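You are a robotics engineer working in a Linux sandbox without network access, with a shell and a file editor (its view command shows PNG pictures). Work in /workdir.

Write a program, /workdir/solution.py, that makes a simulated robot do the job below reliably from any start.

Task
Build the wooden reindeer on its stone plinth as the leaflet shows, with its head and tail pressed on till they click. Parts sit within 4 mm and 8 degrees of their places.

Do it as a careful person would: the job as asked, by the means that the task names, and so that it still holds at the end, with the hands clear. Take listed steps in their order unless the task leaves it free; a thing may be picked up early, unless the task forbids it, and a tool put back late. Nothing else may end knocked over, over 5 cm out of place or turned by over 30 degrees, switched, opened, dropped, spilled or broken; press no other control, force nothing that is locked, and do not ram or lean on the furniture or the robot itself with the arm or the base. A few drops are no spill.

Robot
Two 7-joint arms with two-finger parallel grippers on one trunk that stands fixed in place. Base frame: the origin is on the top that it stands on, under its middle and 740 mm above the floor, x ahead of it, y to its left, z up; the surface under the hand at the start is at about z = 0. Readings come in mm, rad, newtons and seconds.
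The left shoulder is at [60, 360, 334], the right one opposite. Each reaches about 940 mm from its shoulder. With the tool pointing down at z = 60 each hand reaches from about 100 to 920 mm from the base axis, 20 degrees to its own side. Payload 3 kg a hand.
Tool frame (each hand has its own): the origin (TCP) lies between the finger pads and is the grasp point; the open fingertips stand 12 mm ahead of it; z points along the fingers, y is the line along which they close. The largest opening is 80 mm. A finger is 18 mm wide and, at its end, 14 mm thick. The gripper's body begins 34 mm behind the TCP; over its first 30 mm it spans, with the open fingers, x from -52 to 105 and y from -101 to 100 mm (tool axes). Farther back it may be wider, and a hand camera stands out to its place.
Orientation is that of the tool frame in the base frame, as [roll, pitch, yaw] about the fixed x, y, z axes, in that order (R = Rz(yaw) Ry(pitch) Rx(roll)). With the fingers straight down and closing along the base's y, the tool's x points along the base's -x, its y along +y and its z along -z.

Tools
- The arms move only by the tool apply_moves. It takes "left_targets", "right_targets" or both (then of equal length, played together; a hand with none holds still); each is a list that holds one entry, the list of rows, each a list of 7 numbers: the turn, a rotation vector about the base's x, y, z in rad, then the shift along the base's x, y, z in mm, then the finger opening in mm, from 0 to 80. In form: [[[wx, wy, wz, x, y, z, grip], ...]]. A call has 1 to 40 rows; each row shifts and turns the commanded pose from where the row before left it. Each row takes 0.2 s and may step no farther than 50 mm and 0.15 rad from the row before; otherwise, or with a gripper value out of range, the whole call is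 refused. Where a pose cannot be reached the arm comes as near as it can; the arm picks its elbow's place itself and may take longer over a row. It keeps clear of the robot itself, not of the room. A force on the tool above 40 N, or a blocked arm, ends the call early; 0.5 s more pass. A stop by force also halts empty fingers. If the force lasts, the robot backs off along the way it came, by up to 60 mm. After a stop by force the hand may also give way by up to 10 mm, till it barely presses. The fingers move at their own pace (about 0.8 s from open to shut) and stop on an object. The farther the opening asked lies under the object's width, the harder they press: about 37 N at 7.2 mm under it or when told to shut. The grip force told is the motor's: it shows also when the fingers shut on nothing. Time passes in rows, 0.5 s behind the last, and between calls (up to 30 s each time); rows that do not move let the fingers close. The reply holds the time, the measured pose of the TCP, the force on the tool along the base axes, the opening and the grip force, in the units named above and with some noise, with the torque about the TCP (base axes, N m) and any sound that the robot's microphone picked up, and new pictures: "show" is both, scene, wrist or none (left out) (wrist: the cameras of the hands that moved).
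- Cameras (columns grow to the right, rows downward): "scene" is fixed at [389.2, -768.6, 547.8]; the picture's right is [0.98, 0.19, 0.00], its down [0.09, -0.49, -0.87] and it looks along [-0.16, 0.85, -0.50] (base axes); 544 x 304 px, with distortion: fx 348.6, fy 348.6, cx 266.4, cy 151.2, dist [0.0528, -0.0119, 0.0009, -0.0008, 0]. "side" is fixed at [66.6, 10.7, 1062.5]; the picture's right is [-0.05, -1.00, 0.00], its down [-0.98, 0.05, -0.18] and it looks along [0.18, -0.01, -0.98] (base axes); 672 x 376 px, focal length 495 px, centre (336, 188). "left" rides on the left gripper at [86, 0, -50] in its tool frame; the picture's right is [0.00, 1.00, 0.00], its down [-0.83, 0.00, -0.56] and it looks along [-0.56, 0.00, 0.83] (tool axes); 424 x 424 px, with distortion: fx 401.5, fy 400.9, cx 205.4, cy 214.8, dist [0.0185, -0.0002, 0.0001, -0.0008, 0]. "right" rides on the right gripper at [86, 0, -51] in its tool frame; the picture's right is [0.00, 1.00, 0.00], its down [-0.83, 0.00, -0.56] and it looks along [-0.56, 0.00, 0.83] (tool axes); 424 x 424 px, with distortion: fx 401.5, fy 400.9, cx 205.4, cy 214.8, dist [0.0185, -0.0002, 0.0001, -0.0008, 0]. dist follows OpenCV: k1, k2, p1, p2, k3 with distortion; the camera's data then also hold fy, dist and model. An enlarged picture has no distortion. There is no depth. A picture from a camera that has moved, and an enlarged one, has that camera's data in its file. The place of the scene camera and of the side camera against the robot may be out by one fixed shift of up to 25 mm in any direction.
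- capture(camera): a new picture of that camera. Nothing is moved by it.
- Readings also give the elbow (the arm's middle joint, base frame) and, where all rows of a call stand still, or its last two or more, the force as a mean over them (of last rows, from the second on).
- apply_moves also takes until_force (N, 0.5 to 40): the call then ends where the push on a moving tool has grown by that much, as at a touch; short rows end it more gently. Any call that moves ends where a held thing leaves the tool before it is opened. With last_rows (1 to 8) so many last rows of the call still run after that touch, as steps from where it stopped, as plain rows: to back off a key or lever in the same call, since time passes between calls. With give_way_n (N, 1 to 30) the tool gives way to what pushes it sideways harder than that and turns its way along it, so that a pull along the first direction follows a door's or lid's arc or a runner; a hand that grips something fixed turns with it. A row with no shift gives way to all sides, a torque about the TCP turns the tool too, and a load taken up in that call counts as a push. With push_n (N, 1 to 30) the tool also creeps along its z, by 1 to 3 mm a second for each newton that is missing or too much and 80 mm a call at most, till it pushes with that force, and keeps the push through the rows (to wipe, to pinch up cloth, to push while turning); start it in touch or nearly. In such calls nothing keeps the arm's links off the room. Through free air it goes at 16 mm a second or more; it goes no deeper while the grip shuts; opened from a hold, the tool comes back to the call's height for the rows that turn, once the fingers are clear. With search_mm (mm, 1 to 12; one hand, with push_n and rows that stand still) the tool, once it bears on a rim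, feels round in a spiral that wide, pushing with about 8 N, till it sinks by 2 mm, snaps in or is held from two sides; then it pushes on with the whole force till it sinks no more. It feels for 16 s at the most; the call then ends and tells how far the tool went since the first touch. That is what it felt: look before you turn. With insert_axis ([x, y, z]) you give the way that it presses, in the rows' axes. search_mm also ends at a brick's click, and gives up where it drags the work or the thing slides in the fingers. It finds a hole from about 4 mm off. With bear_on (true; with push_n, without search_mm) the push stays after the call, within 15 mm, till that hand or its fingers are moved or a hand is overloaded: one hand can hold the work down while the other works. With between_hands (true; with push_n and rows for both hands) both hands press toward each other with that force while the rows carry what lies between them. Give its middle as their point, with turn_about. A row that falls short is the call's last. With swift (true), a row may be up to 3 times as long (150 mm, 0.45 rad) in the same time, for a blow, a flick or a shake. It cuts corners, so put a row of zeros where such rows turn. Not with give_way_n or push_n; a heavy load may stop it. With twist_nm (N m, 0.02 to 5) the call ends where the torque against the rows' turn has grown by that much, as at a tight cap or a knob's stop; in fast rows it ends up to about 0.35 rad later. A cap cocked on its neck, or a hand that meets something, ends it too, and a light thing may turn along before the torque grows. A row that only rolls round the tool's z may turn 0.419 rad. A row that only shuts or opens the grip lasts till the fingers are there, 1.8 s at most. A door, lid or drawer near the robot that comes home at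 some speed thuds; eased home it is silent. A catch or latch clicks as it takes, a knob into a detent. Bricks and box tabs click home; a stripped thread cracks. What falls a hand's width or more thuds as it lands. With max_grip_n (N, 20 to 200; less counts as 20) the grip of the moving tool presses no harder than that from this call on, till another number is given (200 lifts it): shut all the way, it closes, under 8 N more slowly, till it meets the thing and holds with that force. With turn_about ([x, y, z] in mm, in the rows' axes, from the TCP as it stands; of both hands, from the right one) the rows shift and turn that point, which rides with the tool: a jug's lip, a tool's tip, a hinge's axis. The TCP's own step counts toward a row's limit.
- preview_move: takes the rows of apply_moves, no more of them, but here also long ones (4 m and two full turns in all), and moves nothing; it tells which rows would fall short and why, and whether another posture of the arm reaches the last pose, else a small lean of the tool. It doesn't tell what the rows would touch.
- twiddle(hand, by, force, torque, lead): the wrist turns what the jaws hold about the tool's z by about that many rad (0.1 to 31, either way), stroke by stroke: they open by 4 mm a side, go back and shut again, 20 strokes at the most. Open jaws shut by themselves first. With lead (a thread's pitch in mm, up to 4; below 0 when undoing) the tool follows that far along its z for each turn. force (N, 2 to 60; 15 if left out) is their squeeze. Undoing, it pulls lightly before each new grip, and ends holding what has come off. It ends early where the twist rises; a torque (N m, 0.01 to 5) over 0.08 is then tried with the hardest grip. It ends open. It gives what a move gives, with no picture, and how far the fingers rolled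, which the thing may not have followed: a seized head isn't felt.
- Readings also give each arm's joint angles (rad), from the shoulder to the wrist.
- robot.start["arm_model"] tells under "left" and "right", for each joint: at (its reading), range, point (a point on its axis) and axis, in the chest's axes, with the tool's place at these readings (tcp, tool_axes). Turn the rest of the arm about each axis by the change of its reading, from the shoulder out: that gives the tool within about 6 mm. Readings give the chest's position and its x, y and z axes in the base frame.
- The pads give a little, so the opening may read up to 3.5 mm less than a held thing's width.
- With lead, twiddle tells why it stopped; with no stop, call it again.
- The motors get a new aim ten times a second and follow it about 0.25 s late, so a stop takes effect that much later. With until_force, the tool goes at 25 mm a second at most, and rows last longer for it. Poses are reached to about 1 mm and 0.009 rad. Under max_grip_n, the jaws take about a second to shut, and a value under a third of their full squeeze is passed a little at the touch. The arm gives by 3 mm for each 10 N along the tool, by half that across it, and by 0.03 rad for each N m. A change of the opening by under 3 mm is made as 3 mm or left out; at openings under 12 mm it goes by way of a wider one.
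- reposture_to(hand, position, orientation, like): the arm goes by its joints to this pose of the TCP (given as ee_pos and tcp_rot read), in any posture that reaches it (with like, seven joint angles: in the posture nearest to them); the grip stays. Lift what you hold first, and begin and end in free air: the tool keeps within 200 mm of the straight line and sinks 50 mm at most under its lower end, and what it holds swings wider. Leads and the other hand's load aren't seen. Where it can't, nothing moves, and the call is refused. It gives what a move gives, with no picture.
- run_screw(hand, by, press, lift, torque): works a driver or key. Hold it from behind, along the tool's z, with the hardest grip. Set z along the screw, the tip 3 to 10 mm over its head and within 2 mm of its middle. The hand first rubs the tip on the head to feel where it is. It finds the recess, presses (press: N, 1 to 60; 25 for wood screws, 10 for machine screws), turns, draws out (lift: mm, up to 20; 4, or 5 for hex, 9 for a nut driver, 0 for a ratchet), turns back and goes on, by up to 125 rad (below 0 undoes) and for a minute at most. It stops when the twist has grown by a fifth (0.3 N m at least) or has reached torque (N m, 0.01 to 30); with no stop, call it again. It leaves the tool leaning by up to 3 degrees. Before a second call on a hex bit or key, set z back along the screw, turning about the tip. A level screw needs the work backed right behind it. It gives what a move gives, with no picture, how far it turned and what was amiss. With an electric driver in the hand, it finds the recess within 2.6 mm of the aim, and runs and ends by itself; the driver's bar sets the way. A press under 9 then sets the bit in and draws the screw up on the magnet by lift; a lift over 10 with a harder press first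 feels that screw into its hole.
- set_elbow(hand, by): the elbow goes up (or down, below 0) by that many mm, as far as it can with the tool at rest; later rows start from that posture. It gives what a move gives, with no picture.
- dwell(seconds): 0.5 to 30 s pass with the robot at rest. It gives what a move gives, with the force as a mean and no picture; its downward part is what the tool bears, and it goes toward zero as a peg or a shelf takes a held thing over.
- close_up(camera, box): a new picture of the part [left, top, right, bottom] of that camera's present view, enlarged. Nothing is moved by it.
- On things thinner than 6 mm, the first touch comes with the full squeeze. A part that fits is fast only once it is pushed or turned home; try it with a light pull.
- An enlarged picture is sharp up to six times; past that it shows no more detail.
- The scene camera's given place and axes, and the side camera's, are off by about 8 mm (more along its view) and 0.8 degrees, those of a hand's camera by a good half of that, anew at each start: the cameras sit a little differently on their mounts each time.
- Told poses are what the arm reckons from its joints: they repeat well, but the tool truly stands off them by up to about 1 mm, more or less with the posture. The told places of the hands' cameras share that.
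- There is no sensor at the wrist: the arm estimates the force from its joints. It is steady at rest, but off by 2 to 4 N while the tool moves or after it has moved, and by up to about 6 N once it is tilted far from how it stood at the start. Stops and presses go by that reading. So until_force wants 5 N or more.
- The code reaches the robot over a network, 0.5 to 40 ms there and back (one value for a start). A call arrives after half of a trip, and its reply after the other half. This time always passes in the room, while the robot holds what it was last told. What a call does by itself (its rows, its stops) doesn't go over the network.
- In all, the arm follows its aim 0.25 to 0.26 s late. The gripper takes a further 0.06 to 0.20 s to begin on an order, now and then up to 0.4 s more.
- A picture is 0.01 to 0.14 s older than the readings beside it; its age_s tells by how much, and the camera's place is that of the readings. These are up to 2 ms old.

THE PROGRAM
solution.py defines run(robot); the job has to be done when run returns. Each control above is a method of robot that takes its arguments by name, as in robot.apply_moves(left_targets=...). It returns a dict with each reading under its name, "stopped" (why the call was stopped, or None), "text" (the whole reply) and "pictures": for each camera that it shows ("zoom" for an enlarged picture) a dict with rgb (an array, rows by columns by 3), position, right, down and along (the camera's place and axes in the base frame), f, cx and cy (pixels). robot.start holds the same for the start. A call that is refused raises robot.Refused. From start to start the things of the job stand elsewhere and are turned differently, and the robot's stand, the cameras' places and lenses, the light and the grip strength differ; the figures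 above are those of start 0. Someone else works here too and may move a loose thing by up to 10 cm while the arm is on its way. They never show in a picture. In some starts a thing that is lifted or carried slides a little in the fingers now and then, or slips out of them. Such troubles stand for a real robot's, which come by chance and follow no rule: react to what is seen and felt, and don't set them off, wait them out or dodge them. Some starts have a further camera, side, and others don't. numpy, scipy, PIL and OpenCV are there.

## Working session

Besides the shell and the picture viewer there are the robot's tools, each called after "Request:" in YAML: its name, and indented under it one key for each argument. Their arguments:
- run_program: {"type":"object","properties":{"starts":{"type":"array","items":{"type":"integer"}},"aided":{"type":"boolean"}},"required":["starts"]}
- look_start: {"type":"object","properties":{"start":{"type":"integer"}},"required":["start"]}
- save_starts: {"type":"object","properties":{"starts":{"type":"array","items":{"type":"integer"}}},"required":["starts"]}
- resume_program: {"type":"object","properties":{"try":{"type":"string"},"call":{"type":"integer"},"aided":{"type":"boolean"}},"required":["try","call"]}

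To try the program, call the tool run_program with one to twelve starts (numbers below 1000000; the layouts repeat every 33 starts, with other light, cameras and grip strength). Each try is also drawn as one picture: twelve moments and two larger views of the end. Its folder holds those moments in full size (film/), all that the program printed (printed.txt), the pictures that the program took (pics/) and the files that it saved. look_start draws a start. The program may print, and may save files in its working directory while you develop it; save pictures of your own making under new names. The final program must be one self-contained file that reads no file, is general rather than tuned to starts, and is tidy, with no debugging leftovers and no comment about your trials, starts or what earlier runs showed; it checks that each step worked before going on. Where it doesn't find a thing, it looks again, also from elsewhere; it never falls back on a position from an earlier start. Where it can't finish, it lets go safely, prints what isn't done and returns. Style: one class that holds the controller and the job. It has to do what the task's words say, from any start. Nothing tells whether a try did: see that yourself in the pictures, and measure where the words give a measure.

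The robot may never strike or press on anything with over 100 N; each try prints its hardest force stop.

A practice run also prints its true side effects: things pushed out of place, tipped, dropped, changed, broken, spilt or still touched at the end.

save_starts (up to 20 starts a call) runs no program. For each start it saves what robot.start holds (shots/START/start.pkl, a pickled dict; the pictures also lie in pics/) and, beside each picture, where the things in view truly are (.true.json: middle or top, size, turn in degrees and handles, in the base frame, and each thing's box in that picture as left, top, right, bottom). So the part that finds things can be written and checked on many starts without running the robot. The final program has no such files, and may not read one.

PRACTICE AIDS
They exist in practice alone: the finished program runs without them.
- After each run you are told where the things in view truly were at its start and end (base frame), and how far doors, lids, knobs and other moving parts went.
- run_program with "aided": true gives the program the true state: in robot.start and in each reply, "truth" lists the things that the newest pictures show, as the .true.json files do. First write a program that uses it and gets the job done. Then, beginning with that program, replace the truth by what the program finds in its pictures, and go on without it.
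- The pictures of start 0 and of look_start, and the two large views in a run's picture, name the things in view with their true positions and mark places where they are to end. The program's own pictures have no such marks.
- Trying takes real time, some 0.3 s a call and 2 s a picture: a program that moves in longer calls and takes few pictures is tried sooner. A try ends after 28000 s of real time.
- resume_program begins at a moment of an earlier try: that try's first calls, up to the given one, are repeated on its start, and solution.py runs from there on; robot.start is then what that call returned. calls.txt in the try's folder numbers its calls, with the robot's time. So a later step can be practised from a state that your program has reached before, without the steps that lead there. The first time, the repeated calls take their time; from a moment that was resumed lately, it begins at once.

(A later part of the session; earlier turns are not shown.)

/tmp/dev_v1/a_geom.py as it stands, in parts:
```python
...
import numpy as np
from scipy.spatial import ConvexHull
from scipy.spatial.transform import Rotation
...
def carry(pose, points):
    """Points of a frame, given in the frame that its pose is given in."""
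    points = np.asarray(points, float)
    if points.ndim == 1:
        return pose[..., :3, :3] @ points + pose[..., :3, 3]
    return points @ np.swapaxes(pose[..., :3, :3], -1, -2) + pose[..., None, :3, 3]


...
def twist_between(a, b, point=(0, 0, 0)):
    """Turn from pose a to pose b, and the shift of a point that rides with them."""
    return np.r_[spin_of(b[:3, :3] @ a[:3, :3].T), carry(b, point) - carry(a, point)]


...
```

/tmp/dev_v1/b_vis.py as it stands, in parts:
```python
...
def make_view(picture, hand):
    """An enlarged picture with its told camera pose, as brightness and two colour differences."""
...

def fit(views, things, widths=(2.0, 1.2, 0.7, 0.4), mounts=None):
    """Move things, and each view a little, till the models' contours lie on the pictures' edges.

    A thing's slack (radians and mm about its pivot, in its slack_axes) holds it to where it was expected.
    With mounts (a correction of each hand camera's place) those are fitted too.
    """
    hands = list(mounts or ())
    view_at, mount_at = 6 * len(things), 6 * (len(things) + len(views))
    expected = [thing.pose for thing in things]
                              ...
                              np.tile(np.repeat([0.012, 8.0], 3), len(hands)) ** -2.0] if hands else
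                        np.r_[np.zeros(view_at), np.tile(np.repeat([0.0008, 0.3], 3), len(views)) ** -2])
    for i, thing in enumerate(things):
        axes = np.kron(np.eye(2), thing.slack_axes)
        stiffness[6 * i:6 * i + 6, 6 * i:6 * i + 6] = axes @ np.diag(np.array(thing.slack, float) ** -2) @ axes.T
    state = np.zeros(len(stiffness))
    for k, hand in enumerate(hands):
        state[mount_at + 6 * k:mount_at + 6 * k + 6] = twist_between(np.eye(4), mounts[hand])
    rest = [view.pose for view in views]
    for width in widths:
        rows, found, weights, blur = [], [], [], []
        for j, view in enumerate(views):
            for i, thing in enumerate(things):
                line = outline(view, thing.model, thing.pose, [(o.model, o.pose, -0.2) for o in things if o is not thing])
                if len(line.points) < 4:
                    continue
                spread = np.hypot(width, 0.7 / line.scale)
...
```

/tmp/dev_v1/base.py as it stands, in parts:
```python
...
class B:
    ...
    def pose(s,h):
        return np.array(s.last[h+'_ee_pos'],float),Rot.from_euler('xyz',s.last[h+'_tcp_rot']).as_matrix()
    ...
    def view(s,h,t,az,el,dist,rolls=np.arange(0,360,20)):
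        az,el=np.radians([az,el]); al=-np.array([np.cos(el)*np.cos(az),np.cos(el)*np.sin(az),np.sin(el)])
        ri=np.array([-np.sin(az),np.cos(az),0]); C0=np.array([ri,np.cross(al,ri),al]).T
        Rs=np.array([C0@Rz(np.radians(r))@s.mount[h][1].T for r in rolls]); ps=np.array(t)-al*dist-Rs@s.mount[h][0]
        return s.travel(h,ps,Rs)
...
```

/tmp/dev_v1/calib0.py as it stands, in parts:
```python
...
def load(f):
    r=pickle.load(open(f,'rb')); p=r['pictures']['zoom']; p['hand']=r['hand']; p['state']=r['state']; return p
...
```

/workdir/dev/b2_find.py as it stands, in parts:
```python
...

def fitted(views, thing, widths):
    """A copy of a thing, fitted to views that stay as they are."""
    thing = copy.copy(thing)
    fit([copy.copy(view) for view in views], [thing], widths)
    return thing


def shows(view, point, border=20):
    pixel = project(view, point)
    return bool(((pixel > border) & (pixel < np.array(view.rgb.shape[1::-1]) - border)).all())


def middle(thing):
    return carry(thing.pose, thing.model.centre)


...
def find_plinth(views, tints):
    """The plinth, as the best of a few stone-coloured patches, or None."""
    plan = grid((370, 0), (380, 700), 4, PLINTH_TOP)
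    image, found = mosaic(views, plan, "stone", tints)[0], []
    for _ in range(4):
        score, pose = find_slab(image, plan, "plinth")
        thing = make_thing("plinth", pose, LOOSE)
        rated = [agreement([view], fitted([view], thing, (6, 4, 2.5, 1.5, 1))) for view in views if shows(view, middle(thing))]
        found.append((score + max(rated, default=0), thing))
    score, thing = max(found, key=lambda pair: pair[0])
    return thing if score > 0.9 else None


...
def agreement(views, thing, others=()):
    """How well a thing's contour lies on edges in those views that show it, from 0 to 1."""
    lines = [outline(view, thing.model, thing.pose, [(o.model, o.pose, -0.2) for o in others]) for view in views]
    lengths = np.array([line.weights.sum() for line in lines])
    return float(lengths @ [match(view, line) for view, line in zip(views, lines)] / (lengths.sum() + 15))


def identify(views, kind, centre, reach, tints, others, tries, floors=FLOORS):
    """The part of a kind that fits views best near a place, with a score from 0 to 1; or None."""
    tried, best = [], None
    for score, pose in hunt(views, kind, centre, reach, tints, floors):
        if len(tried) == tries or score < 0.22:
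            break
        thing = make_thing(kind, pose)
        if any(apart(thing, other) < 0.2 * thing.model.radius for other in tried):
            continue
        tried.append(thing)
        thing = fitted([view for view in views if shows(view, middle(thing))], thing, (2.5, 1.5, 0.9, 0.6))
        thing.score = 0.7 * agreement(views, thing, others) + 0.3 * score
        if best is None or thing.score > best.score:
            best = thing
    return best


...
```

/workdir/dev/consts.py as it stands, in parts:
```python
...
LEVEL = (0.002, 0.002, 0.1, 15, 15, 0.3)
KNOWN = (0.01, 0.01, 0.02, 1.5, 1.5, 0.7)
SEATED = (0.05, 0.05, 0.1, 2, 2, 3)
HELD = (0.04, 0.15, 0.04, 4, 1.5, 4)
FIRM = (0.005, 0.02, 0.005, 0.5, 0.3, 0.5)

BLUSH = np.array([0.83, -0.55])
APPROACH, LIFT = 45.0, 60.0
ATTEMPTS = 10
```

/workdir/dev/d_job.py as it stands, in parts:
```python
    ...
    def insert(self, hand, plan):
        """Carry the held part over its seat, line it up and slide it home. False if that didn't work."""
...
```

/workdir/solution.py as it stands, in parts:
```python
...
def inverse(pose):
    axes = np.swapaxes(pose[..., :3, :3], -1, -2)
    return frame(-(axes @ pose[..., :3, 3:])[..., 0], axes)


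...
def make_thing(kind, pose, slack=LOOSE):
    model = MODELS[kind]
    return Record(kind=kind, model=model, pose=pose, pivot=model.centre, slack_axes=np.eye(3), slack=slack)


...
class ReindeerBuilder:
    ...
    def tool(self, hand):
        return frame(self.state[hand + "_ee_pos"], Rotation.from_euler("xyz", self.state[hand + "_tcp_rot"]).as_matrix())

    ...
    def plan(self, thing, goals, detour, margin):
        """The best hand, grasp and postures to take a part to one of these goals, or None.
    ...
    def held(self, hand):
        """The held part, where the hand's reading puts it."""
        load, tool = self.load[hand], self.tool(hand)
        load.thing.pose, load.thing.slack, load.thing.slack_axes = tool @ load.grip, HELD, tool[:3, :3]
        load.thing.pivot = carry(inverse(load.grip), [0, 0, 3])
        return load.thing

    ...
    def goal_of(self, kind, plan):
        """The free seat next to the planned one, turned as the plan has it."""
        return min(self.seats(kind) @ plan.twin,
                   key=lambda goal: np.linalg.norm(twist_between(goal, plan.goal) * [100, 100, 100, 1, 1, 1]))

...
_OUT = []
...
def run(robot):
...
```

```bash
cd /workdir && cat dev/dbg.py dev/sum.py dev/data.py dev/plantest.py; ls; ls runs 2>/dev/null | tail -30
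```

```text
import time as _time, pickle as _pickle, sys as _sys, traceback as _tb
np.set_printoptions(suppress=True, precision=2, linewidth=200)
_OUT = []
_DIR = '.'
def _p(*a):
    _OUT.append(' '.join(str(x) for x in a))
class Logged:
    def __init__(s, robot):
        s.r = robot; s.start = robot.start; s.Refused = robot.Refused; s.log = [('start', {}, robot.start)]
    def __getattr__(s, name):
        f = getattr(s.r, name)
        def call(**k):
            try: rep = f(**k)
            except s.Refused as e:
                s.log.append((name, k, str(e))); _p('     REFUSED', name, str(e)[:200]); raise
            s.log.append((name, k, rep))
            if rep.get('stopped') and 'as much as was asked' not in rep['stopped']: _p('     STOP', len(s.log) - 1, name, rep['stopped'][:300])
            if name == 'preview_move' and 'short' in rep['text']: _p('     PREVIEW', rep['text'][:300])
            extra = [x for x in rep if x not in ('stopped', 'text', 'time_s', 'pictures', 'truth') and not x.startswith(('left', 'right', 'chest', 'stopped in', 'head pan'))]
            if name in ('apply_moves', 'reposture_to', 'dwell') and extra: _p('     NOTE', len(s.log) - 1, [(x, rep[x]) for x in extra])
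            return rep
        return call
def _pose(p):
    return '%s yaw %.1f tilt %.1f' % (p[:3, 3].round(1), np.degrees(np.arctan2(p[1, 0], p[0, 0])), angle(p[:3, 2], Z))
def _draw(views, things, name):
    ims = []
    for view in views:
        im = np.ascontiguousarray(view.rgb[..., ::-1])
        for t in things:
            for u in outline(view, t.model, t.pose, [(o.model, o.pose, -.2) for o in things if o is not t]).pixels:
                cv2.circle(im, tuple(np.round(u * 16).astype(int)), 5, (255, 255, 0), -1, cv2.LINE_AA, 4)
        ims.append(im)
    if ims: cv2.imwrite(_DIR + '/' + name + '.jpg', np.hstack(ims))
def _wrap(name, after):
    f = getattr(ReindeerBuilder, name, None)
    if f is None: return
    def g(self, *a, **k):
        t0 = _time.process_time(); n0 = len(self._views)
        r = f(self, *a, **k)
        text = after(self, r, self._views[n0:], *a, **k)
        if text is not None: _p('%d %s:' % (len(self.robot.log) - 1, name), text, '(%.0fs)' % (_time.process_time() - t0) if _time.process_time() - t0 > 3 else '')
        return r
    setattr(ReindeerBuilder, name, g)
ReindeerBuilder._views = []
_wrap('snap', lambda s, r, v, *a, **k: s._views.append(r))
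_wrap('calibrate', lambda s, r, v, p: '%s %s agree %s mounts %s' % (r, _pose(p.pose), np.array([agreement([w], p) for w in v]), [twist_between(np.eye(4), m) * [57.3, 57.3, 57.3, 1, 1, 1] for m in s.mounts.values()]))
_loose = lambda s, r, v, *a, **k: '%s\n' % (_pose(s.built[0].pose)) + '\n'.join('      %s %s tilt %.0f sc %.2f' % (t.kind, middle(t).round(), angle(t.pose[:3, 2], Z), getattr(t, 'score', 0)) for t in s.loose)
_wrap('survey', _loose); _wrap('search', _loose)
def _insp(s, r, v, t, *a):
    _draw(v[-2:], [t], 'd%03d_inspect_%s' % (len(s.robot.log) - 1, t.kind))
    return '%s %s %s mid %s %s agree %s' % (r, v[0].hand if v else '', t.kind, middle(t).round(1), _pose(t.pose), np.array([agreement([w], t) for w in v]))
_wrap('inspect', _insp)
_wrap('best_plan', lambda s, r, v, t, *a, **k: 'None' if r is None else '%s%s cost %.1f w %s hold %s slant %.0f %.0f goal %s q %s %s' % ('' if r.final else 'DETOUR ', r.hand, r.cost, r.width, r.hold[:3, 3].round(1), angle((r.start @ r.hold)[:3, 2], -Z), angle((r.goal @ r.hold)[:3, 2], -Z), _pose(r.goal), r.pick_joints[1], r.place_joints[1]))
def _pick(s, r, v, t, plan):
    if not r: _draw(v, [t], 'd%03d_pick_%s' % (len(s.robot.log) - 1, t.kind))
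    return '%s gap %s force %s shift %s agree %s' % (r, s.gap(plan.hand), s.force(plan.hand), twist_between(plan.start, t.pose, t.model.centre)[3:], np.array([agreement([w], t) for w in v]))
_wrap('pick', _pick)
def _meas(s, r, v, hand, views, slack):
    t = s.held(hand); _draw(views, [t] + s.built, 'd%03d_measure_%s' % (len(s.robot.log) - 1, t.kind))
    plan = s._plan; g = s.goal_of(t.kind, plan); tip = carry(inverse(plan.twin), np.mean(PARTS[t.kind].tips, 0))
    d = twist_between(plan.hold, inverse(s.load[hand].grip)) * [57.3, 57.3, 57.3, 1, 1, 1]
    return '%s agree %s base %s inhand %s off %s' % (r, np.array([agreement([w], t, s.built) for w in views]), np.array([agreement(views, b, [t] + [o for o in s.built if o is not b]) for b in s.built]), d.round(1), (twist_between(g, t.pose, tip) * [57.3, 57.3, 57.3, 1, 1, 1]).round(1))
_wrap('measure', _meas)
def _off(s, hand):
    t = s.held(hand); plan = s._plan; tip = carry(inverse(plan.twin), np.mean(PARTS[t.kind].tips, 0))
    return (twist_between(s.goal_of(t.kind, plan), t.pose, tip) * [57.3, 57.3, 57.3, 1, 1, 1]).round(1)
_wrap('align', lambda s, r, v, hand, plan, h: 'h %s off %s' % (h, _off(s, hand)) if h < 2 else None)
_wrap('lower', lambda s, r, v, hand, *a: '%s %s F %s gap %s off %s' % (r, np.round(a, 1), s.force(hand), s.gap(hand), _off(s, hand) if s.load[hand] and s._plan and s._plan.final else '') if a[0] > 2 else None)
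_wrap('watch', lambda s, r, v, hand, plan, *e: None if r else 'FAILED')
_wrap('look', lambda s, r, v, *a, **k: None if r else 'FAILED')
_wrap('travel', lambda s, r, v, hand, q, *a: None if r else 'FAILED %s %s' % (hand, q))
_wrap('park', lambda s, r, v, hand: None if r else 'FAILED ' + hand)
def _ss(s, r, v, cam):
    if not r: _draw(v, s.built, 'd%03d_moved' % (len(s.robot.log) - 1))
    return None if r else 'FALSE %s' % _pose(s.built[0].pose)
_wrap('stands_still', _ss)
_wrap('press', lambda s, r, v, hand, l: 'clicked %s %s' % (s.clicked, _off(s, hand) if s.load[hand] else ''))
_wrap('thumb', lambda s, r, v, *a: 'THUMB')
_wrap('drag', lambda s, r, v, *a: 'DRAG')
_wrap('touch', lambda s, r, v, *a: '%s %s' % (r, _pose(s.tool(r)) if r else ''))
_wrap('put_away', lambda s, r, v, *a: 'PUT AWAY')
_wrap('lay_down', lambda s, r, v, *a: 'laid at %s' % middle(s.loose[-1]).round())
_wrap('carry_over', lambda s, r, v, *a: None if r else 'FAILED')
_wrap('line_up', lambda s, r, v, *a: None if r else 'FAILED')
_wrap('slide_home', lambda s, r, v, *a: None if r else 'FAILED')
def _seen(s, r, v, kind, plan):
    _draw(v, s.built + ([r] if r else []), 'd%03d_seat_%s' % (len(s.robot.log) - 1, kind))
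    return 'NONE' if r is None else 'agree %s off %s' % (np.array([agreement([w], r, s.built) for w in v]), (twist_between(s.goal_of(kind, plan) @ inverse(plan.twin), r.pose) * [57.3, 57.3, 57.3, 1, 1, 1]).round(1))
_wrap('seen_on_seat', _seen)
_pk = ReindeerBuilder.pick
def _pick2(self, thing, plan):
    self._plan = plan; return _pk(self, thing, plan)
ReindeerBuilder.pick = _pick2
def _fp(s, r, v, kind):
    if not r: return '%s FALSE' % kind
    t = s.built[-1]
    par = next(b for b in s.built if b.kind == PARTS[kind].parent)
    return 'DONE %s mid %s rel %s t=%.0f\n' % (kind, middle(t).round(1), _pose(inverse(par.pose) @ t.pose), s.state['time_s'])
_wrap('fit_part', _fp)
def run(robot):
    robot = Logged(robot); t0 = _time.time()
    try:
        b = ReindeerBuilder(robot)
        try: b.build()
        finally: b.withdraw()
    except Exception:
        _p(_tb.format_exc()[-1500:]); print('ENDED BY', _tb.format_exc()[-200:])
    finally:
        _p('real %.0f cpu %.0f' % (_time.time() - t0, _time.process_time()))
        open(_DIR + '/trace.txt', 'w').write('\n'.join(_OUT))
        if _DIR == '.': _pickle.dump(robot.log, open('log.pkl', 'wb'))
import sys,re,glob
for pat in sys.argv[1:]:
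  for d in sorted(glob.glob('/workdir/runs/'+pat+'*')):
    print('==',d.split('/')[-1]); skip=False
    for l in open(d+'/trace.txt').read().split('\n'):
        m=re.match(r'(\d+) (\w+): (.*)',l)
        if not m:
            if re.search('STOP|REFUSED|PREVIEW|Error|real|thud|crack',l): print(l.strip()[:150].replace('; the commanded pose is now the measured one',''))
            continue
        n,k,t=m.groups(); nums=lambda key:[float(x) for x in re.search(key+r' \[([^\]]*)\]',t).group(1).split()]
        show=False
        if k=='calibrate': show=t.startswith('False') or min(nums('agree'))<.55
        elif k=='inspect': show=t.startswith('False') or min(nums('agree') or [0])<.42
        elif k=='best_plan': show=t.startswith(('None','DETOUR')) or float(re.search(r'cost (\S+)',t).group(1))>6; t=t.split(' goal')[0]
        elif k=='pick': show=t.startswith('False') or min(nums('agree'))<.5 or max(map(abs,nums('shift')))>3
        elif k=='measure':
            h=nums('inhand'); show=t.startswith('False') or min(nums('agree'))<.45 or (max(map(abs,h[3:]))>4 or max(map(abs,h[:3]))>7) and not skip
            skip=skip or show; t=re.sub(r' base \[[^\]]*\]','',t)
        elif k=='align': show=max(map(abs,nums('off')[3:5]))>.6
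        elif k=='lower': show=False
        elif k=='press': show='True' not in t
        elif k=='seen_on_seat': show=t.startswith('NONE') or min(nums('agree'))<.45 or max(map(abs,nums('off')[3:]))>1.3 or max(map(abs,nums('off')[:2]))>4.5
        elif k=='fit_part': show='FALSE' in t; skip=False
        elif k=='survey': show=False
        else: show=True
        if show: print(n,k,re.sub(r'\s+',' ',t)[:170])
import pickle,glob,json,sys,re
sys.path.insert(0,'/workdir')
from solution import *
import solution as S
np.set_printoptions(suppress=True,precision=2,linewidth=200)
NAMES={'stone plinth':'plinth','leg pair':'leg','reindeer body':'body','red collar':'collar','antler':'antler','reindeer head':'head','white tail':'tail','second reindeer parts board':'board','first reindeer parts board':'board'}
def truth(n):
    th={}
    for f in glob.glob(f'/workdir/shots/{n%33}/pics/*.true.json'):
        for t in json.load(open(f))['things']:
            if t['name'] in NAMES: th[(t['name'],tuple(t['centre']))]=dict(t,kind=NAMES[t['name']])
    return th
def surveys():
    for d in sorted(glob.glob('/workdir/runs/009_start*')+glob.glob('/workdir/runs/010_start*')):
        n=int(d.split('start')[1]); vs=[]
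        for v in pickle.load(open(d+'/views.pkl','rb')):
            p=v['told']
            w=make_view(dict(rgb=v['rgb'],right=p[:3,0],down=p[:3,1],along=p[:3,2],position=p[:3,3],f=v['f'],cx=v['centre'][0],cy=v['centre'][1]),v['hand'])
            w.blinds=[(hand_shape(g,m>1.5),t,m) for g,t,m in v['blinds']]; vs.append(w)
        th=truth(n)
        for c in pickle.load(open(d+'/log.pkl','rb')):
            if isinstance(c[2],dict) and 'truth' in c[2]:
                for t in c[2]['truth']:
                    if t['name'] in NAMES: th[(t['name'],tuple(t['centre']))]=dict(t,kind=NAMES[t['name']])
        yield n,d,vs,list(th.values())
def draw(view,things,s=1.0,col=(255,255,0)):
    im=cv2.resize(view.rgb[...,::-1],None,fx=s,fy=s,interpolation=cv2.INTER_CUBIC)
    for t in things:
        l=outline(view,t.model,t.pose,[(o.model,o.pose,-.2) for o in things if o is not t])
        for u in l.pixels: cv2.circle(im,tuple(np.round(((u+.5)*s-.5)*16).astype(int)),6,col,-1,cv2.LINE_AA,4)
    return im
def save(ims,cols,out='/tmp/m.png'):
    ims=list(ims); ims+=[np.zeros_like(ims[0])]*(-len(ims)%cols)
    cv2.imwrite(out,np.vstack([np.hstack(ims[k:k+cols]) for k in range(0,len(ims),cols)]))
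def calibrated():
    cal={c[0]:c for c in pickle.load(open('/tmp/cal.pkl','rb'))}
    for n,d,vs,th in surveys():
        c=cal[n]
        for v,p in zip(vs,c[1]): v.pose=p
        yield n,vs,th,c[2],make_thing('plinth',c[3]),[make_thing('board',b) for b in c[4]],Record(**c[5])
import sys,time; sys.path.insert(0,'/workdir/dev')
from data import *
def world(n):
    st=pickle.load(open(f'/workdir/shots/{n}/start.pkl','rb'))
    b=ReindeerBuilder(Record(start=st)); b.robot.log=[]
    st=dict(st)
    for h in HANDS: st[h+'_joint angles']=PARKED
    b.state=st
    for t in truth(n).values():
        m=MODELS[t['kind']]; R=turn(Z,t['yaw'])@turn(Y,t['tilt']); c=np.array(t['centre'])
        if t['kind']=='board': c[2]=9
        th=make_thing(t['kind'],frame(c-R@m.centre,R))
        if t['tilt']>20: th.pose[2,3]-=carry(th.pose,m.corners)[:,2].min()
        {'board':b.boards,'plinth':b.built}.get(t['kind'],b.loose).append(th)
    ls=[t for f in glob.glob(f'/workdir/shots/{n}/pics/*.true.json') for t in json.load(open(f))['things'] if 'leaflet' in t['name']][0]
    b.sheet=make_thing('sheet',frame([ls['centre'][0]-96,ls['centre'][1],0]))
    left=564 if ls['centre'][1]<260 else 610 if ls['centre'][1]<300 else 664 if ls['centre'][1]<400 else 762
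    b.bounds=Record(far=660 if n==29 else 718,left=left,right=left-1200)
    return b
if __name__=='__main__':
  for n in map(int,sys.argv[1:]):
    b=world(n); s=''; t0=time.time()
    for kind in ORDER:
        thing=min((t for t in b.loose if t.kind==kind),key=lambda t:t.pose[2,2])
        for _ in range(3):
            r=b.best_plan(thing)
            if r is None or r.cost>4 or not r.final or _: s+=' %s:'%kind[:2]+('NONE' if r is None else '%s%.1f(%.0f,%.0f)%s'%(r.hand[0].upper(),r.cost,angle((r.start@r.hold)[:3,2],-Z),angle((r.goal@r.hold)[:3,2],-Z),'' if r.final else '->%s'%r.goal[:2,3].round()))+('' if r is None or r.margin==6 else 'TIGHT')
            if r is None or r.final: break
            thing.pose=r.goal
        b.loose=[t for t in b.loose if t is not thing]; b.built.append(make_thing(kind,r.goal@inverse(r.twin) if r and r.final else b.seats(kind)[0]))
    print(n,s,'%.0fs'%(time.time()-t0),flush=True)
dev
dump.py
pics
runs
shots
solution.py
start0
006_start0
007_start0
008_start0
008_start29
009_start34
009_start35
009_start36
009_start37
009_start38
009_start41
009_start43
009_start46
009_start48
009_start51
009_start52
009_start53
010_start10
010_start12
010_start24
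010_start26
010_start28
010_start30
010_start31
010_start7
011_start2
012_start26
013_start67
013_start68
013_start69
013_start77
```

```bash
cd /workdir && ls runs/013_start69 | head -30; ls runs/013_start69 | wc -l; ls -la runs/013_start69/solution.py solution.py /tmp/cal.pkl; diff runs/013_start69/solution.py solution.py | head; diff runs/012_start26/solution.py solution.py | wc -l; cat runs/013_start77/trace.txt | cut -c1-260 | head -90
```

```text
calls.txt
d049_inspect_leg.jpg
d084_inspect_leg.jpg
d102_measure_leg.jpg
d108_measure_leg.jpg
d116_measure_leg.jpg
d124_measure_leg.jpg
d127_measure_leg.jpg
d138_seat_leg.jpg
d145_inspect_leg.jpg
d164_measure_leg.jpg
d170_measure_leg.jpg
d178_measure_leg.jpg
d189_seat_leg.jpg
d203_inspect_body.jpg
d224_measure_body.jpg
d229_measure_body.jpg
d237_measure_body.jpg
d248_seat_body.jpg
d256_inspect_collar.jpg
d278_measure_collar.jpg
d283_measure_collar.jpg
d286_measure_collar.jpg
d298_seat_collar.jpg
d303_inspect_head.jpg
d324_measure_head.jpg
d329_measure_head.jpg
d332_measure_head.jpg
d348_seat_head.jpg
d362_inspect_antler.jpg
56
-rw-r--r-- 1 agent agent  41908 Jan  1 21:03 /tmp/cal.pkl
-rw-r--r-- 1 agent agent 102179 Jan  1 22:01 runs/013_start69/solution.py
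-rw-r--r-- 1 agent agent 102179 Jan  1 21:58 solution.py
889
44 calibrate: True [385.   31.4  22.1] yaw 87.2 tilt 0.1 agree [0.88 0.81 0.81 0.83 0.84 0.87 0.77 0.83] mounts [array([-0.36, -0.41,  0.28,  2.39, -0.45,  1.23]), array([-0.19, -0.35,  0.03,  3.77, -7.8 ,  3.41])] 
44 survey: [385.   31.4  22.1] yaw 87.2 tilt 0.1
      leg [113. 216.   9.] tilt 90 sc 0.74
      tail [ 331. -286.   26.] tilt 1 sc 0.68
      collar [ 153. -174.   -1.] tilt 21 sc 0.63
      head [ 251. -242.   32.] tilt 1 sc 0.63
      antler [ 350. -155.   44.] tilt 3 sc 0.61
      body [376. 353.  61.] tilt 1 sc 0.59
      leg [255. 281.  54.] tilt 1 sc 0.58
      antler [ 350. -216.   43.] tilt 3 sc 0.57 (20s)
48 inspect: True left leg mid [114.2 217.5   9.1] [ 93.3 189.4   8.6] yaw 56.4 tilt 89.1 agree [0.42 0.47] 
48 best_plan: DETOUR right cost 9.5 w 43 hold [-9.2  0.  19.5] slant 16 15 goal [ 590. -463.    8.] yaw 90.0 tilt 90.0 q [ 1.06  0.66  0.35  2.13 -1.24  0.34  1.56] [-0.07  0.59 -0.1   2.15  0.65  0.54 -2.31] (6s)
60 pick: True gap 40.3 force [ 0.9  0.1 -0.5] shift [-1.69 -0.06 -0.93] agree [0.78] 
64 lower: False [39.8  8.   5. ] F [ 0.   0.9 -0.7] gap 40.0 off  
65 lower: True [23.   6.   1.2] F [-0.8  0.6  1.5] gap 40.0 off  
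67 lay_down: laid at [ 590. -428.   12.] 
67 fit_part: leg FALSE (7s)
73 inspect: True right leg mid [ 589.7 -425.1    8.2] [ 589.5 -460.1    7.6] yaw 60.3 tilt 89.1 agree [0.53 0.47] 
73 best_plan: right cost 4.2 w 44 hold [ 7.6  0.  51.4] slant 44 45 goal [386.9  71.3  22.1] yaw 87.2 tilt 0.1 q [ 0.23  0.65 -0.16  2.09 -1.03  0.81 -0.57] [ 0.74  0.84  0.38  1.57 -0.56  1.59 -3.32] 
83 pick: True gap 42.6 force [0.1 2.3 0.6] shift [-0.14 -0.81  0.94] agree [0.85] 
     STOP 84 reposture_to stopped (right hand): the held thing left the tool; the commanded pose is now the measured one
     NOTE 84 [('heard', 'thud'), ('stopped (right hand)', 'the held thing left the tool; the commanded pose is now the measured one')]
84 travel: FAILED right [ 0.73  0.74  0.4   1.58 -0.54  1.66 -3.35] 
84 carry_over: FAILED 
88 seen_on_seat: NONE 
88 fit_part: leg FALSE 
100 inspect: False right leg mid [ 537.1 -534.1    7.6] [ 541.6 -499.4    6.7] yaw -49.4 tilt 88.6 agree [0.51 0.58] 
100 inspect: False right leg mid [ 537.1 -534.1    7.6] [ 541.6 -499.4    6.7] yaw -49.4 tilt 88.6 agree [0.53 0.62 0.72 0.63 0.51 0.58] 
118 search: [385.   31.4  22.1] yaw 87.2 tilt 0.1
      leg [255. 281.  53.] tilt 1 sc 0.70
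      tail [ 331. -285.   25.] tilt 4 sc 0.70
      collar [ 148. -173.   -6.] tilt 5 sc 0.67
      head [ 250. -242.   31.] tilt 2 sc 0.63
      body [378. 357.  24.] tilt 167 sc 0.62
      antler [ 350. -216.   42.] tilt 3 sc 0.62
      leg [ 538. -535.    9.] tilt 91 sc 0.56
      antler [ 349. -155.   33.] tilt 3 sc 0.50 (18s)
118 fit_part: leg FALSE (20s)
131 inspect: True right leg mid [ 537.1 -534.     8.3] [ 541.6 -499.3    7.5] yaw -88.3 tilt 88.7 agree [0.43 0.47] 
131 inspect: True right leg mid [ 537.1 -534.     8.3] [ 541.6 -499.3    7.5] yaw -88.3 tilt 88.7 agree [0.32 0.43 0.7  0.66 0.43 0.47] 
131 best_plan: DETOUR right cost 7.3 w 43 hold [-7.8  0.  22. ] slant 1 0 goal [ 590. -463.    8.] yaw 90.0 tilt 90.0 q [-0.02  0.54 -0.24  2.33  0.35  0.3   1.13] [-0.09  0.57 -0.05  2.22  0.08  0.35 -1.78] (4s)
143 pick: True gap 40.9 force [-2.   1.5 -1.1] shift [ 0.24  1.79 -0.03] agree [0.71] 
146 lower: False [40.  8.  5.] F [-0.8  2.4  1. ] gap 40.9 off  
147 lower: False [23.   6.   1.2] F [-1.5  1.5  2. ] gap 40.9 off  
149 lay_down: laid at [ 590. -428.    8.] 
149 fit_part: leg FALSE (7s)
154 inspect: True right leg mid [ 590.4 -427.6    8.4] [ 589.8 -462.6    7.9] yaw 63.5 tilt 89.2 agree [0.59 0.56] 
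154 best_plan: right cost 4.3 w 44 hold [ 7.6  0.  51.4] slant 44 45 goal [383.1  -8.6  22. ] yaw 87.2 tilt 0.1 q [ 0.12  0.65 -0.04  2.08 -1.09  0.87 -0.54] [ 0.38  0.75  0.66  1.87 -0.74  1.53 -3.21] 
165 pick: True gap 42.6 force [-0.1  0.1  1.5] shift [ 0.03 -0.59  0.61] agree [0.85] 
167 travel: FAILED left [ 1.2   0.42  0.2   2.2  -1.02  1.09 -3.21] 
167 travel: FAILED left [ 1.21  0.32  0.22  2.41 -1.4   1.04 -2.27] 
167 travel: FAILED left [ 0.73 -0.    0.46  2.71 -1.89  0.56 -2.19] 
167 travel: FAILED left [ 1.64  1.58 -1.44  1.12  1.03  2.11  1.96] 
172 measure: True agree [0.81 0.83] base [0.82] inhand [ 0.3 -0.8 -0.8  0.6 -0.4 -1.5] off [-0.3 -0.2  0.1 -0.4 -3.1 42.2] 
175 travel: FAILED left [ 1.2   0.33  0.11  2.48 -1.55  0.96 -2.19] 
175 travel: FAILED left [ 1.06  0.33  0.37  2.42 -1.44  1.09 -2.26] 
175 travel: FAILED left [-0.35 -0.77  1.82  2.91  0.03 -0.3  -3.5 ] 
175 travel: FAILED left [-1.52 -1.6   1.52  1.08  1.27  2.15  1.96] 
175 travel: FAILED left [ 1.09  0.35  0.3   2.26 -1.21  1.22 -1.47] 
175 travel: FAILED left [ 1.64  1.3  -1.13  0.92  0.72  1.94  1.96] 
175 travel: FAILED left [ 1.64  1.57 -1.43  1.12  1.02  2.1   1.96] 
175 travel: FAILED left [ 0.23 -0.44  1.04  2.84 -2.71 -0.01 -2.35] 
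175 travel: FAILED left [ 1.24  0.62  0.23  2.23 -1.35  1.53 -0.27] 
175 travel: FAILED left [ 0.66  0.6   0.84  2.21 -1.13  1.57  1.52] 
175 travel: FAILED left [-1.51 -1.32  2.07  0.99  0.48  2.14  0.22] 
175 travel: FAILED left [ 0.88 -1.57  2.14  2.86 -2.7  -0.39  1.17] 
179 measure: True agree [0.83 0.82 0.83] base [0.79] inhand [ 0.3 -0.3  0.1  1.1 -0.4 -1.2] off [ 0.3 -0.  -0.6  0.3  0.7 22.9] 
185 measure: True agree [0.84 0.83] base [0.79] inhand [ 0.3 -0.3  0.2  1.3 -0.5 -1. ] off [-0.   0.4  0.1  0.2 -0.4 16.2] 
191 align: h 1.2 off [ 0.1 -0.1  0.   0.4 -0.3 14.8] 
192 lower: True [19  7  1] F [0.6 2.6 0.6] gap 42.6 off [ 0.1  0.   0.1  0.9 -0.2 -0.2] 
196 seen_on_seat: agree [0.84 0.86] off [ 0.4  0.2  0.1  0.9 -0.2  0.2] 
196 fit_part: DONE leg mid [383.9  -8.   56.4] rel [-40.1  -0.9   0.2] yaw 0.1 tilt 0.5 t=337
 (14s)
205 inspect: True left leg mid [256.7 282.4  53.4] [256.5 282.1  18.4] yaw 85.7 tilt 0.5 agree [0.53 0.5 ] 
205 best_plan: right cost 1.1 w 16 hold [-0.  0. 61.] slant 1 1 goal [386.9  72.1  20.7] yaw -92.6 tilt 0.7 q [ 0.76  0.83  0.6   1.67 -0.59  0.84 -1.45] [ 0.64  0.43  0.27  2.24 -0.26  0.5  -1.98] 
217 pick: True gap 15.9 force [ 1.8  1.2 -2.4] shift [1.17 0.82 0.28] agree [0.73] 
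223 measure: True agree [0.83 0.85] base [0.85 0.87] inhand [ 0.1  0.3  0.5 -0.  -0.1  0.5] off [-0.5 -0.7 -0.4 -0.3 -0.4 38.1] 
226 travel: FAILED left [ 1.44 -0.   -0.13  2.9  -1.94  0.85 -2.05] 
226 travel: FAILED left [-0.26 -1.23  2.1   2.86  2.74  0.44 -1.47] 
228 measure: True agree [0.77 0.82 0.82] base [0.77 0.85] inhand [-0.3  0.1 -0.9 -1.2  0.5  1.1] off [-0.1 -0.4  1.5 -0.2 -0.3 22. ] 
236 measure: False agree [0.26 0.2 ] base [0.5  0.37] inhand [-0.3  0.1 -0.9 -1.2  0.5  1.1] off [ 0.4 -0.2 -0.  -0.2  1.1 15.6] 
236 line_up: FAILED (4s)
242 measure: True agree [0.8  0.81 0.75] base [0.72 0.84] inhand [-0.2  0.1 -0.7 -1.3  0.3  0.6] off [-0.2  0.3 -0.3 -0.3 -0.4 23.2] 
246 measure: True agree [0.81 0.83] base [0.77 0.86] inhand [-0.1  0.1 -0.1 -0.6 -0.5  0.2] off [ 0.2  0.2 -0.2  0.6  0.4 16.3] 
248 align: h 1.2 off [ 0.   0.1  0.2  0.1 -0.  15. ] 
249 lower: True [19  7  1] F [0.7 0.7 1.3] gap 15.9 off [ 0.  -0.   0.2  0.4 -0.1  0.2] 
253 seen_on_seat: agree [0.87 0.81] off [-0.   0.4 -0.2  0.4 -0.   0.2] 
253 fit_part: DONE leg mid [388.2  71.6  57.7] rel [40.  -0.4  0.2] yaw -0.2 tilt 0.4 t=418
 (13s)
259 inspect: True left body mid [377.3 354.2  60.2] [376.9 354.1  18.7] yaw -115.0 tilt 0.7 agree [0.53 0.52] 
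```

```bash
cd /workdir && cp -r dev /tmp/dev_v2 && cat > dev/replay.py <<'E'
"""Replays a run's log through its own solution and dumps the fitting cases."""
import sys,pickle,importlib.util,copy,os
d='/workdir/runs/'+sys.argv[1]
spec=importlib.util.spec_from_file_location('sol',d+'/solution.py'); S=importlib.util.module_from_spec(spec); sys.modules['sol']=S; spec.loader.exec_module(S)
log=pickle.load(open(d+'/log.pkl','rb'))
class Ref(Exception): pass
class Fake:
    Refused=Ref
    def __init__(s): s.start=log[0][2]; s.i=0
    def __getattr__(s,name):
        def call(**k):
            s.i+=1; n,kk,rep=log[s.i]
            assert n==name,(s.i,n,name)
            if isinstance(rep,str): raise Ref(rep)
            return rep
        return call
os.makedirs('/tmp/rp',exist_ok=True); S._DIR='/tmp/rp'
cases=[]; B=S.ReindeerBuilder
def slim(v): return dict(rgb=v.rgb,told=v.told,pose=v.pose,f=v.f,centre=v.centre,hand=v.hand,blinds=list(v.blinds))
def th(t): return copy.copy(t)
def wrap(name,before,after):
    f=getattr(B,name)
    def g(self,*a,**k):
        n0=len(self._views); c=before(self,*a,**k); r=f(self,*a,**k)
        c.update(after(self,r,self._views[n0:])); c.update(name=name,call=fake.i,tints=self.tints,run=sys.argv[1]); cases.append(c); return r
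    setattr(B,name,g)
snap=B.snap
def snap2(self,*a,**k):
    v=snap(self,*a,**k); v.first=v.pose; return v
B.snap=snap2
def fresh(v): return dict(slim(v),pose=v.first)
wrap('measure',lambda s,hand,views,slack:dict(views=[fresh(v) for v in views],thing=th(s.held(hand)),built=[th(b) for b in s.built],hand=hand,tool=s.tool(hand),slack=slack),lambda s,r,v:dict(result=r))
wrap('seen_on_seat',lambda s,kind,plan:dict(kind=kind,seat=s.goal_of(kind,plan)@S.inverse(plan.twin),built=[th(b) for b in s.built]),lambda s,r,v:dict(result=r is not None,views=[fresh(w) for w in v]))
wrap('inspect',lambda s,t,*a:dict(thing=th(t),others=[th(b) for b in s.built+s.loose if b is not t]),lambda s,r,v:dict(result=r,views=[fresh(w) for w in v[:2]]))
wrap('reach_for',lambda s,t,plan:dict(thing=S.make_thing(t.kind,plan.start),others=[th(b) for b in s.built+s.loose if b is not t]),lambda s,r,v:dict(result=r,views=[fresh(w) for w in v[:1]]))
fake=Fake(); S.run(fake)
print(sys.argv[1],len(cases),fake.i,len(log)-1,S._OUT[-2][-200:])
pickle.dump(cases,open('/tmp/cases_%s.pkl'%sys.argv[1],'wb'))
E
export OMP_NUM_THREADS=1 OPENBLAS_NUM_THREADS=1
(python3 dev/replay.py 013_start67; python3 dev/replay.py 013_start69) & (python3 dev/replay.py 013_start68; python3 dev/replay.py 013_start77); wait; ls -la /tmp/cases*
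```

```text
013_start67 54 480 480 477 fit_part: DONE tail mid [457.4 -39.7 140.8] rel [-48.1  -0.2  40. ] yaw 5.5 tilt 0.8 t=656
 (8s)
013_start68 67 591 591 585 fit_part: DONE tail mid [402.1  11.3 139.7] rel [-48.4  -0.2  40.2] yaw 1.0 tilt 1.3 t=913
 (15s)
ENDED BY b.build()
         ~~~~~~~^^
  File "/workdir/runs/013_start69/solution.py", line 1775, in build
    raise RuntimeError(f"the {kind} could not be fitted")
RuntimeError: the antler could not be fitted

013_start69 62 706 706 b.build()
         ~~~~~~~^^
  File "/workdir/runs/013_start69/solution.py", line 1775, in build
    raise RuntimeError(f"the {kind} could not be fitted")
RuntimeError: the antler could not be fitted

ENDED BY b.build()
         ~~~~~~~^^
  File "/workdir/runs/013_start77/solution.py", line 1775, in build
    raise RuntimeError(f"the {kind} could not be fitted")
RuntimeError: the collar could not be fitted

013_start77 38 522 522 b.build()
         ~~~~~~~^^
  File "/workdir/runs/013_start77/solution.py", line 1775, in build
    raise RuntimeError(f"the {kind} could not be fitted")
RuntimeError: the collar could not be fitted

-rw-r--r-- 1 agent agent 71301264 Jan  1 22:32 /tmp/cases_013_start67.pkl
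-rw-r--r-- 1 agent agent 84744348 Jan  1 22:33 /tmp/cases_013_start68.pkl
-rw-r--r-- 1 agent agent 80484756 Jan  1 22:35 /tmp/cases_013_start69.pkl
-rw-r--r-- 1 agent agent 50284370 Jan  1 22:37 /tmp/cases_013_start77.pkl
```

```bash
cd /workdir && python3 - <<'E'
import re
p='dev/b_vis.py'; s=open(p).read()
a=s.index('def fit(views'); b=s.index('    rest = [view.pose for view in views]')
s=s[:a]+'''def leeway(things, joined):
    """The covariance of things' twists: each one's own slack, and the sway that joined things share."""
    blocks = [np.kron(np.eye(2), thing.slack_axes) * thing.slack for thing in things] + [np.diag(PLAY)] * len(joined)
    shared = np.zeros((len(blocks), 6, 6))
    for lever, thing in zip(shared[len(things):], joined):
        lever += np.eye(6)
        lever[3:, :3] = np.cross(np.eye(3), carry(thing.pose, thing.pivot) - joined[0].pose[:3, 3]).T
    root = np.hstack([block_diag(*blocks), shared.reshape(-1, 6) * SWAY])
    return root @ root.T


def fit(views, things, widths, joined=(), mounts=None):
    """Move things, and each view a little, till the models' contours lie on the pictures' edges.

    A thing's slack (radians and mm about its pivot, in its slack_axes) holds it to where it was expected.
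    Joined things move mostly as one. With mounts (a correction of each hand camera's place) those are fitted too.
    """
    hands = list(mounts or ())
    stiffness = np.linalg.inv(block_diag(
        leeway(things, joined), np.diag(np.array(VIEW_SLACK * len(views) + MOUNT_SLACK * len(hands), float) ** 2)))
    things = [*things, *joined]
    view_at, mount_at = 6 * len(things), 6 * (len(things) + len(views))
    expected = [thing.pose for thing in things]
    state = np.zeros(len(stiffness))
    for k, hand in enumerate(hands):
        state[mount_at + 6 * k:mount_at + 6 * k + 6] = twist_between(np.eye(4), mounts[hand])
'''+s[b:]
open(p,'w').write(s)
p='dev/a_geom.py'; s=open(p).read()
s=s.replace("from scipy.spatial import ConvexHull","from scipy.linalg import block_diag\nfrom scipy.spatial import ConvexHull")
open(p,'w').write(s)
p='dev/consts.py'; s=open(p).read()
s=s.replace("KNOWN = (0.01, 0.01, 0.02, 1.5, 1.5, 0.7)\n","KNOWN = (0.02, 0.02, 0.04, 3, 3, 1)\n")
s=s.replace("FIRM = (0.005, 0.02, 0.005, 0.5, 0.3, 0.5)\n","""FIRM = (0.005, 0.02, 0.005, 0.5, 0.3, 0.5)
# The same for a built part against the others, for all of them together, for a view, and for a camera on its hand.
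PLAY = (0.01, 0.01, 0.02, 0.6, 0.6, 0.5)
SWAY = (0.003, 0.003, 0.01, 1.5, 1.5, 0.8)
VIEW_SLACK = (0.002, 0.002, 0.002, 0.8, 0.8, 0.8)
MOUNT_SLACK = (0.012, 0.012, 0.012, 8, 8, 8)
""")
open(p,'w').write(s)
p='dev/b2_find.py'; s=open(p).read()
a=s.index('def fitted('); b=s.index('def shows(')
s=s[:a]+'''def fitted(views, thing, widths, joined=(), others=()):
    """A copy of a thing fitted to views, with its match from 0 to 1 and fitted copies of the joined things."""
    thing, views = copy.copy(thing), [copy.copy(view) for view in views]
    thing.joined = [copy.copy(other) for other in joined]
    fit(views, [thing], widths, thing.joined)
    thing.match = agreement(views, thing, [*thing.joined, *others])
    return thing


'''+s[b:]
s=s.replace("rated = [agreement([view], fitted([view], thing, (6, 4, 2.5, 1.5, 1))) for view","rated = [fitted([view], thing, (6, 4, 2.5, 1.5, 1)).match for view")
s=s.replace("""        thing = fitted([view for view in views if shows(view, middle(thing))], thing, (2.5, 1.5, 0.9, 0.6))
        thing.score = 0.7 * agreement(views, thing, others) + 0.3 * score""","""        thing = fitted([view for view in views if shows(view, middle(thing), 0)], thing, (2.5, 1.5, 0.9, 0.6), others=others)
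        thing.score = 0.7 * thing.match + 0.3 * score""")
open(p,'w').write(s)
E
./dev/mk.sh
cat > dev/cases.py <<'E'
import sys,pickle,glob,time; sys.path.insert(0,'/workdir'); sys.path.insert(0,'/workdir/dev')
from data import *
def view_of(v):
    p=v['told']; w=make_view(dict(rgb=v['rgb'],right=p[:3,0],down=p[:3,1],along=p[:3,2],position=p[:3,3],f=v['f'],cx=v['centre'][0],cy=v['centre'][1]),v['hand'])
    w.pose=v['pose']; w.blinds=v['blinds']; return w
def cases(name,pat='*'):
    for f in sorted(glob.glob('/tmp/cases_%s.pkl'%pat)):
        for c in pickle.load(open(f,'rb')):
            if c['name']==name and c['views']:
                c=Record(**c); c.views=[view_of(v) for v in c.views]; yield c
E
cat > /tmp/t1.py <<'E'
from cases import *
import itertools
for c in cases('measure',sys.argv[1]):
    t=c.thing; t.slack=HELD if c.slack[3]>1 else FIRM; t0=time.time()
    r=fitted(c.views,t,(3,2,1.2,0.7,0.4),c.built)
    print(c.run[-2:],c.call,t.kind,len(c.views),c.result,'%.2f'%r.match,(twist_between(t.pose,r.pose,t.pivot)*[57,57,57,1,1,1]).round(1),(twist_between(c.built[-1].pose,r.joined[-1].pose)*[57,57,57,1,1,1]).round(1),'%.1fs'%(time.time()-t0)) if r.match<.72 or not c.result else None
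E
export OMP_NUM_THREADS=1 OPENBLAS_NUM_THREADS=1 PYTHONPATH=/workdir/dev
python3 /tmp/t1.py '*6[78]' > /tmp/o1 & python3 /tmp/t1.py '*[67][97]' > /tmp/o2; wait; cat /tmp/o1; grep -v '^67' /tmp/o2
```

```text
Traceback (most recent call last):
  File "/tmp/t1.py", line 1, in <module>
    from cases import *
  File "/workdir/dev/cases.py", line 2, in <module>
    from data import *
  File "/workdir/dev/data.py", line 3, in <module>
    from solution import *
  File "/workdir/solution.py", line 6, in <module>
    import cv2
ModuleNotFoundError: No module named 'cv2'
Traceback (most recent call last):
  File "/tmp/t1.py", line 1, in <module>
    from cases import *
  File "/workdir/dev/cases.py", line 2, in <module>
    from data import *
  File "/workdir/dev/data.py", line 3, in <module>
    from solution import *
  File "/workdir/solution.py", line 6, in <module>
    import cv2
ModuleNotFoundError: No module named 'cv2'
```

```bash
cd /workdir && echo $PYTHONPATH; cat > dev/env.sh <<'E'
export OMP_NUM_THREADS=1 OPENBLAS_NUM_THREADS=1 PYTHONPATH=/workdir/dev:$PYTHONPATH
E
. dev/env.sh
python3 /tmp/t1.py '*6[78]' > /tmp/o1 & python3 /tmp/t1.py '*[67][97]' > /tmp/o2; wait; cat /tmp/o1; grep -v '^67' /tmp/o2
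```

```text
67 188 body 2 False 0.81 [-0.  -0.  -0.1 -0.   0.1 -0.2] [ 0.1 -0.   0.2  0.1 -0.1  0.2] 0.1s
67 345 antler 2 True 0.68 [ 0.2 -0.4 -0.1 -0.6 -3.3 -0.1] [ 0.5 -0.5 -0.3 -0.1 -0.8  0.4] 0.1s
67 387 antler 2 True 0.69 [-0.1 -0.2  0.1 -0.  -1.3  1. ] [ 0.  -0.1 -0.6  0.4  0.3 -0.4] 0.1s
67 393 antler 3 True 0.68 [-0.2 -0.2  0.1 -0.2  0.1 -0. ] [-0.1  0.   0.2 -0.1  0.  -0.2] 0.2s
67 401 antler 2 True 0.68 [-0.   0.1  0.  -0.1 -0.  -0.1] [ 0.1  0.3  0.8 -0.1 -0.1  0.2] 0.2s
67 414 antler 3 True 0.68 [ 0.1  0.3 -0.3 -0.1  0.7  0.2] [ 0.3  0.2 -0.2  0.2  0.1 -0. ] 0.2s
67 419 antler 2 True 0.68 [ 0.1 -0.1  0.   0.1 -0.1  0.1] [-0.1 -0.1 -0.7 -0.1 -0.  -0. ] 0.2s
67 466 tail 2 True 0.71 [-0.   0.1  0.   0.1 -0.1  0.2] [-0.   0.  -0.   0.3  0.1  0.1] 0.1s
68 282 collar 2 True 0.66 [ 1.4  4.5 -0.   1.3 -0.5  1.3] [ 0.3  0.1  0.9  1.1 -1.6 -1.3] 0.0s
68 291 collar 2 True 0.67 [ 0.7  2.   0.  -0.8  0.2  0.3] [-0.  -0.1  0.1  1.2 -0.1 -0.3] 0.1s
68 303 collar 3 True 0.50 [ 2.5  5.2  0.   0.4 -0.7  2.4] [ 0.  -0.  -0.5 -1.4  0.4  0.3] 0.1s
68 373 head 2 False 0.81 [ 0.1 -0.1 -0.1  0.3 -0.2  0. ] [ 0.   0.1 -0.   0.2  0.2  0.1] 0.1s
68 451 antler 2 False 0.45 [12.6  2.5  2.3 -1.6  1.9  1.4] [ 0.1 -0.3 -0.2 -0.8 -0.7  0.6] 0.2s
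68 456 antler 3 True 0.69 [ 0.4  0.9  0.6 -0.5  0.3  0.7] [-0.1  0.  -0.2 -1.   0.3  0.1] 0.2s
68 459 antler 2 True 0.72 [ 0.2  0.5 -0.   0.1 -0.  -0.1] [-0.   0.1 -0.  -0.   0.1  0. ] 0.2s
68 493 antler 2 True 0.69 [ 0.3  0.2 -0.7 -0.4 -0.4  0.5] [-0.1  0.  -0.9 -1.2  0.   0.9] 0.2s
68 498 antler 3 True 0.66 [-0.4 -0.   0.9 -0.   0.4 -0.5] [-0.   0.   0.   0.3 -0.2 -0. ] 0.3s
68 501 antler 2 True 0.69 [ 0.2  0.3  0.  -0.1  0.1 -0.1] [ 0.1 -0.   0.4  0.4  0.   0.2] 0.2s
69 116 leg 2 False 0.87 [-0.2 -0.2  0.1  0.3  0.1  0.1] [ 0.   0.3 -0.3  0.6 -0.6 -0.5] 0.0s
69 224 body 2 False 0.84 [-0.   0.1 -0.1  0.1  1.1 -0.7] [ 0.5  0.1 -0.3 -0.1  1.5  0.3] 0.1s
69 380 antler 2 True 0.64 [-2.4  0.  -1.  -0.3 -0.8 -0.6] [ 0.4 -0.3 -0.3  1.   0.1  0.4] 0.1s
69 387 antler 3 True 0.71 [-1.8 -0.1 -0.8  0.8  5.1  0.8] [0.  0.1 0.  0.1 0.3 0.7] 0.2s
69 392 antler 2 True 0.70 [-0.1 -0.   0.  -0.1 -0.2  0.1] [-0.1  0.3  0.2  0.1 -0.2  0.3] 0.2s
69 430 antler 2 True 0.49 [-2.4 -0.1  1.2  0.1 -0.6  0.8] [-0.5  0.4  0.3  0.5  0.9 -0.6] 0.1s
69 435 antler 3 True 0.50 [ 9.5  0.6  0.6  0.2 -8.2  0.7] [-3.1  1.1 -0.3  0.4 -0.6 -0.2] 0.2s
69 443 antler 2 False 0.46 [ 3.4 -0.3 -0.   0.2  0.1 -0.3] [-0.4 -0.9 -2.1 -3.2  1.6  0.1] 0.2s
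69 448 antler 3 False 0.40 [ 7.1 -0.5  0.8  0.9  0.9 -0.6] [-2.9 -1.5 -1.2 -0.7  7.8  1.3] 0.2s
69 453 antler 3 False 0.50 [ 5.1 -0.4 -0.4  0.8 -0.4 -0.3] [-2.5 -1.8 -4.1 -1.2  4.5  2.7] 0.2s
69 458 antler 3 True 0.49 [ 5.1 -0.3 -0.5  0.8 -0.6 -0.3] [-2.6 -1.5 -4.4 -1.5  4.3  2.6] 0.2s
69 466 antler 2 False 0.46 [ 0.6  0.2 -0.3 -0.1  0.1 -0.2] [-0.8 -1.2 -0.8  1.3  6.   1.6] 0.1s
77 236 leg 2 False 0.86 [-0.1 -0.2 -0.1 -0.1  0.1 -0. ] [-0.  -0.  -0.1  0.2 -0.3 -0.2] 0.1s
77 285 body 3 False 0.85 [ 0.  -0.2  0.3 -0.5  0.3 -0.1] [ 0.1 -0.  -0.   0.6 -0.3  0. ] 0.1s
```

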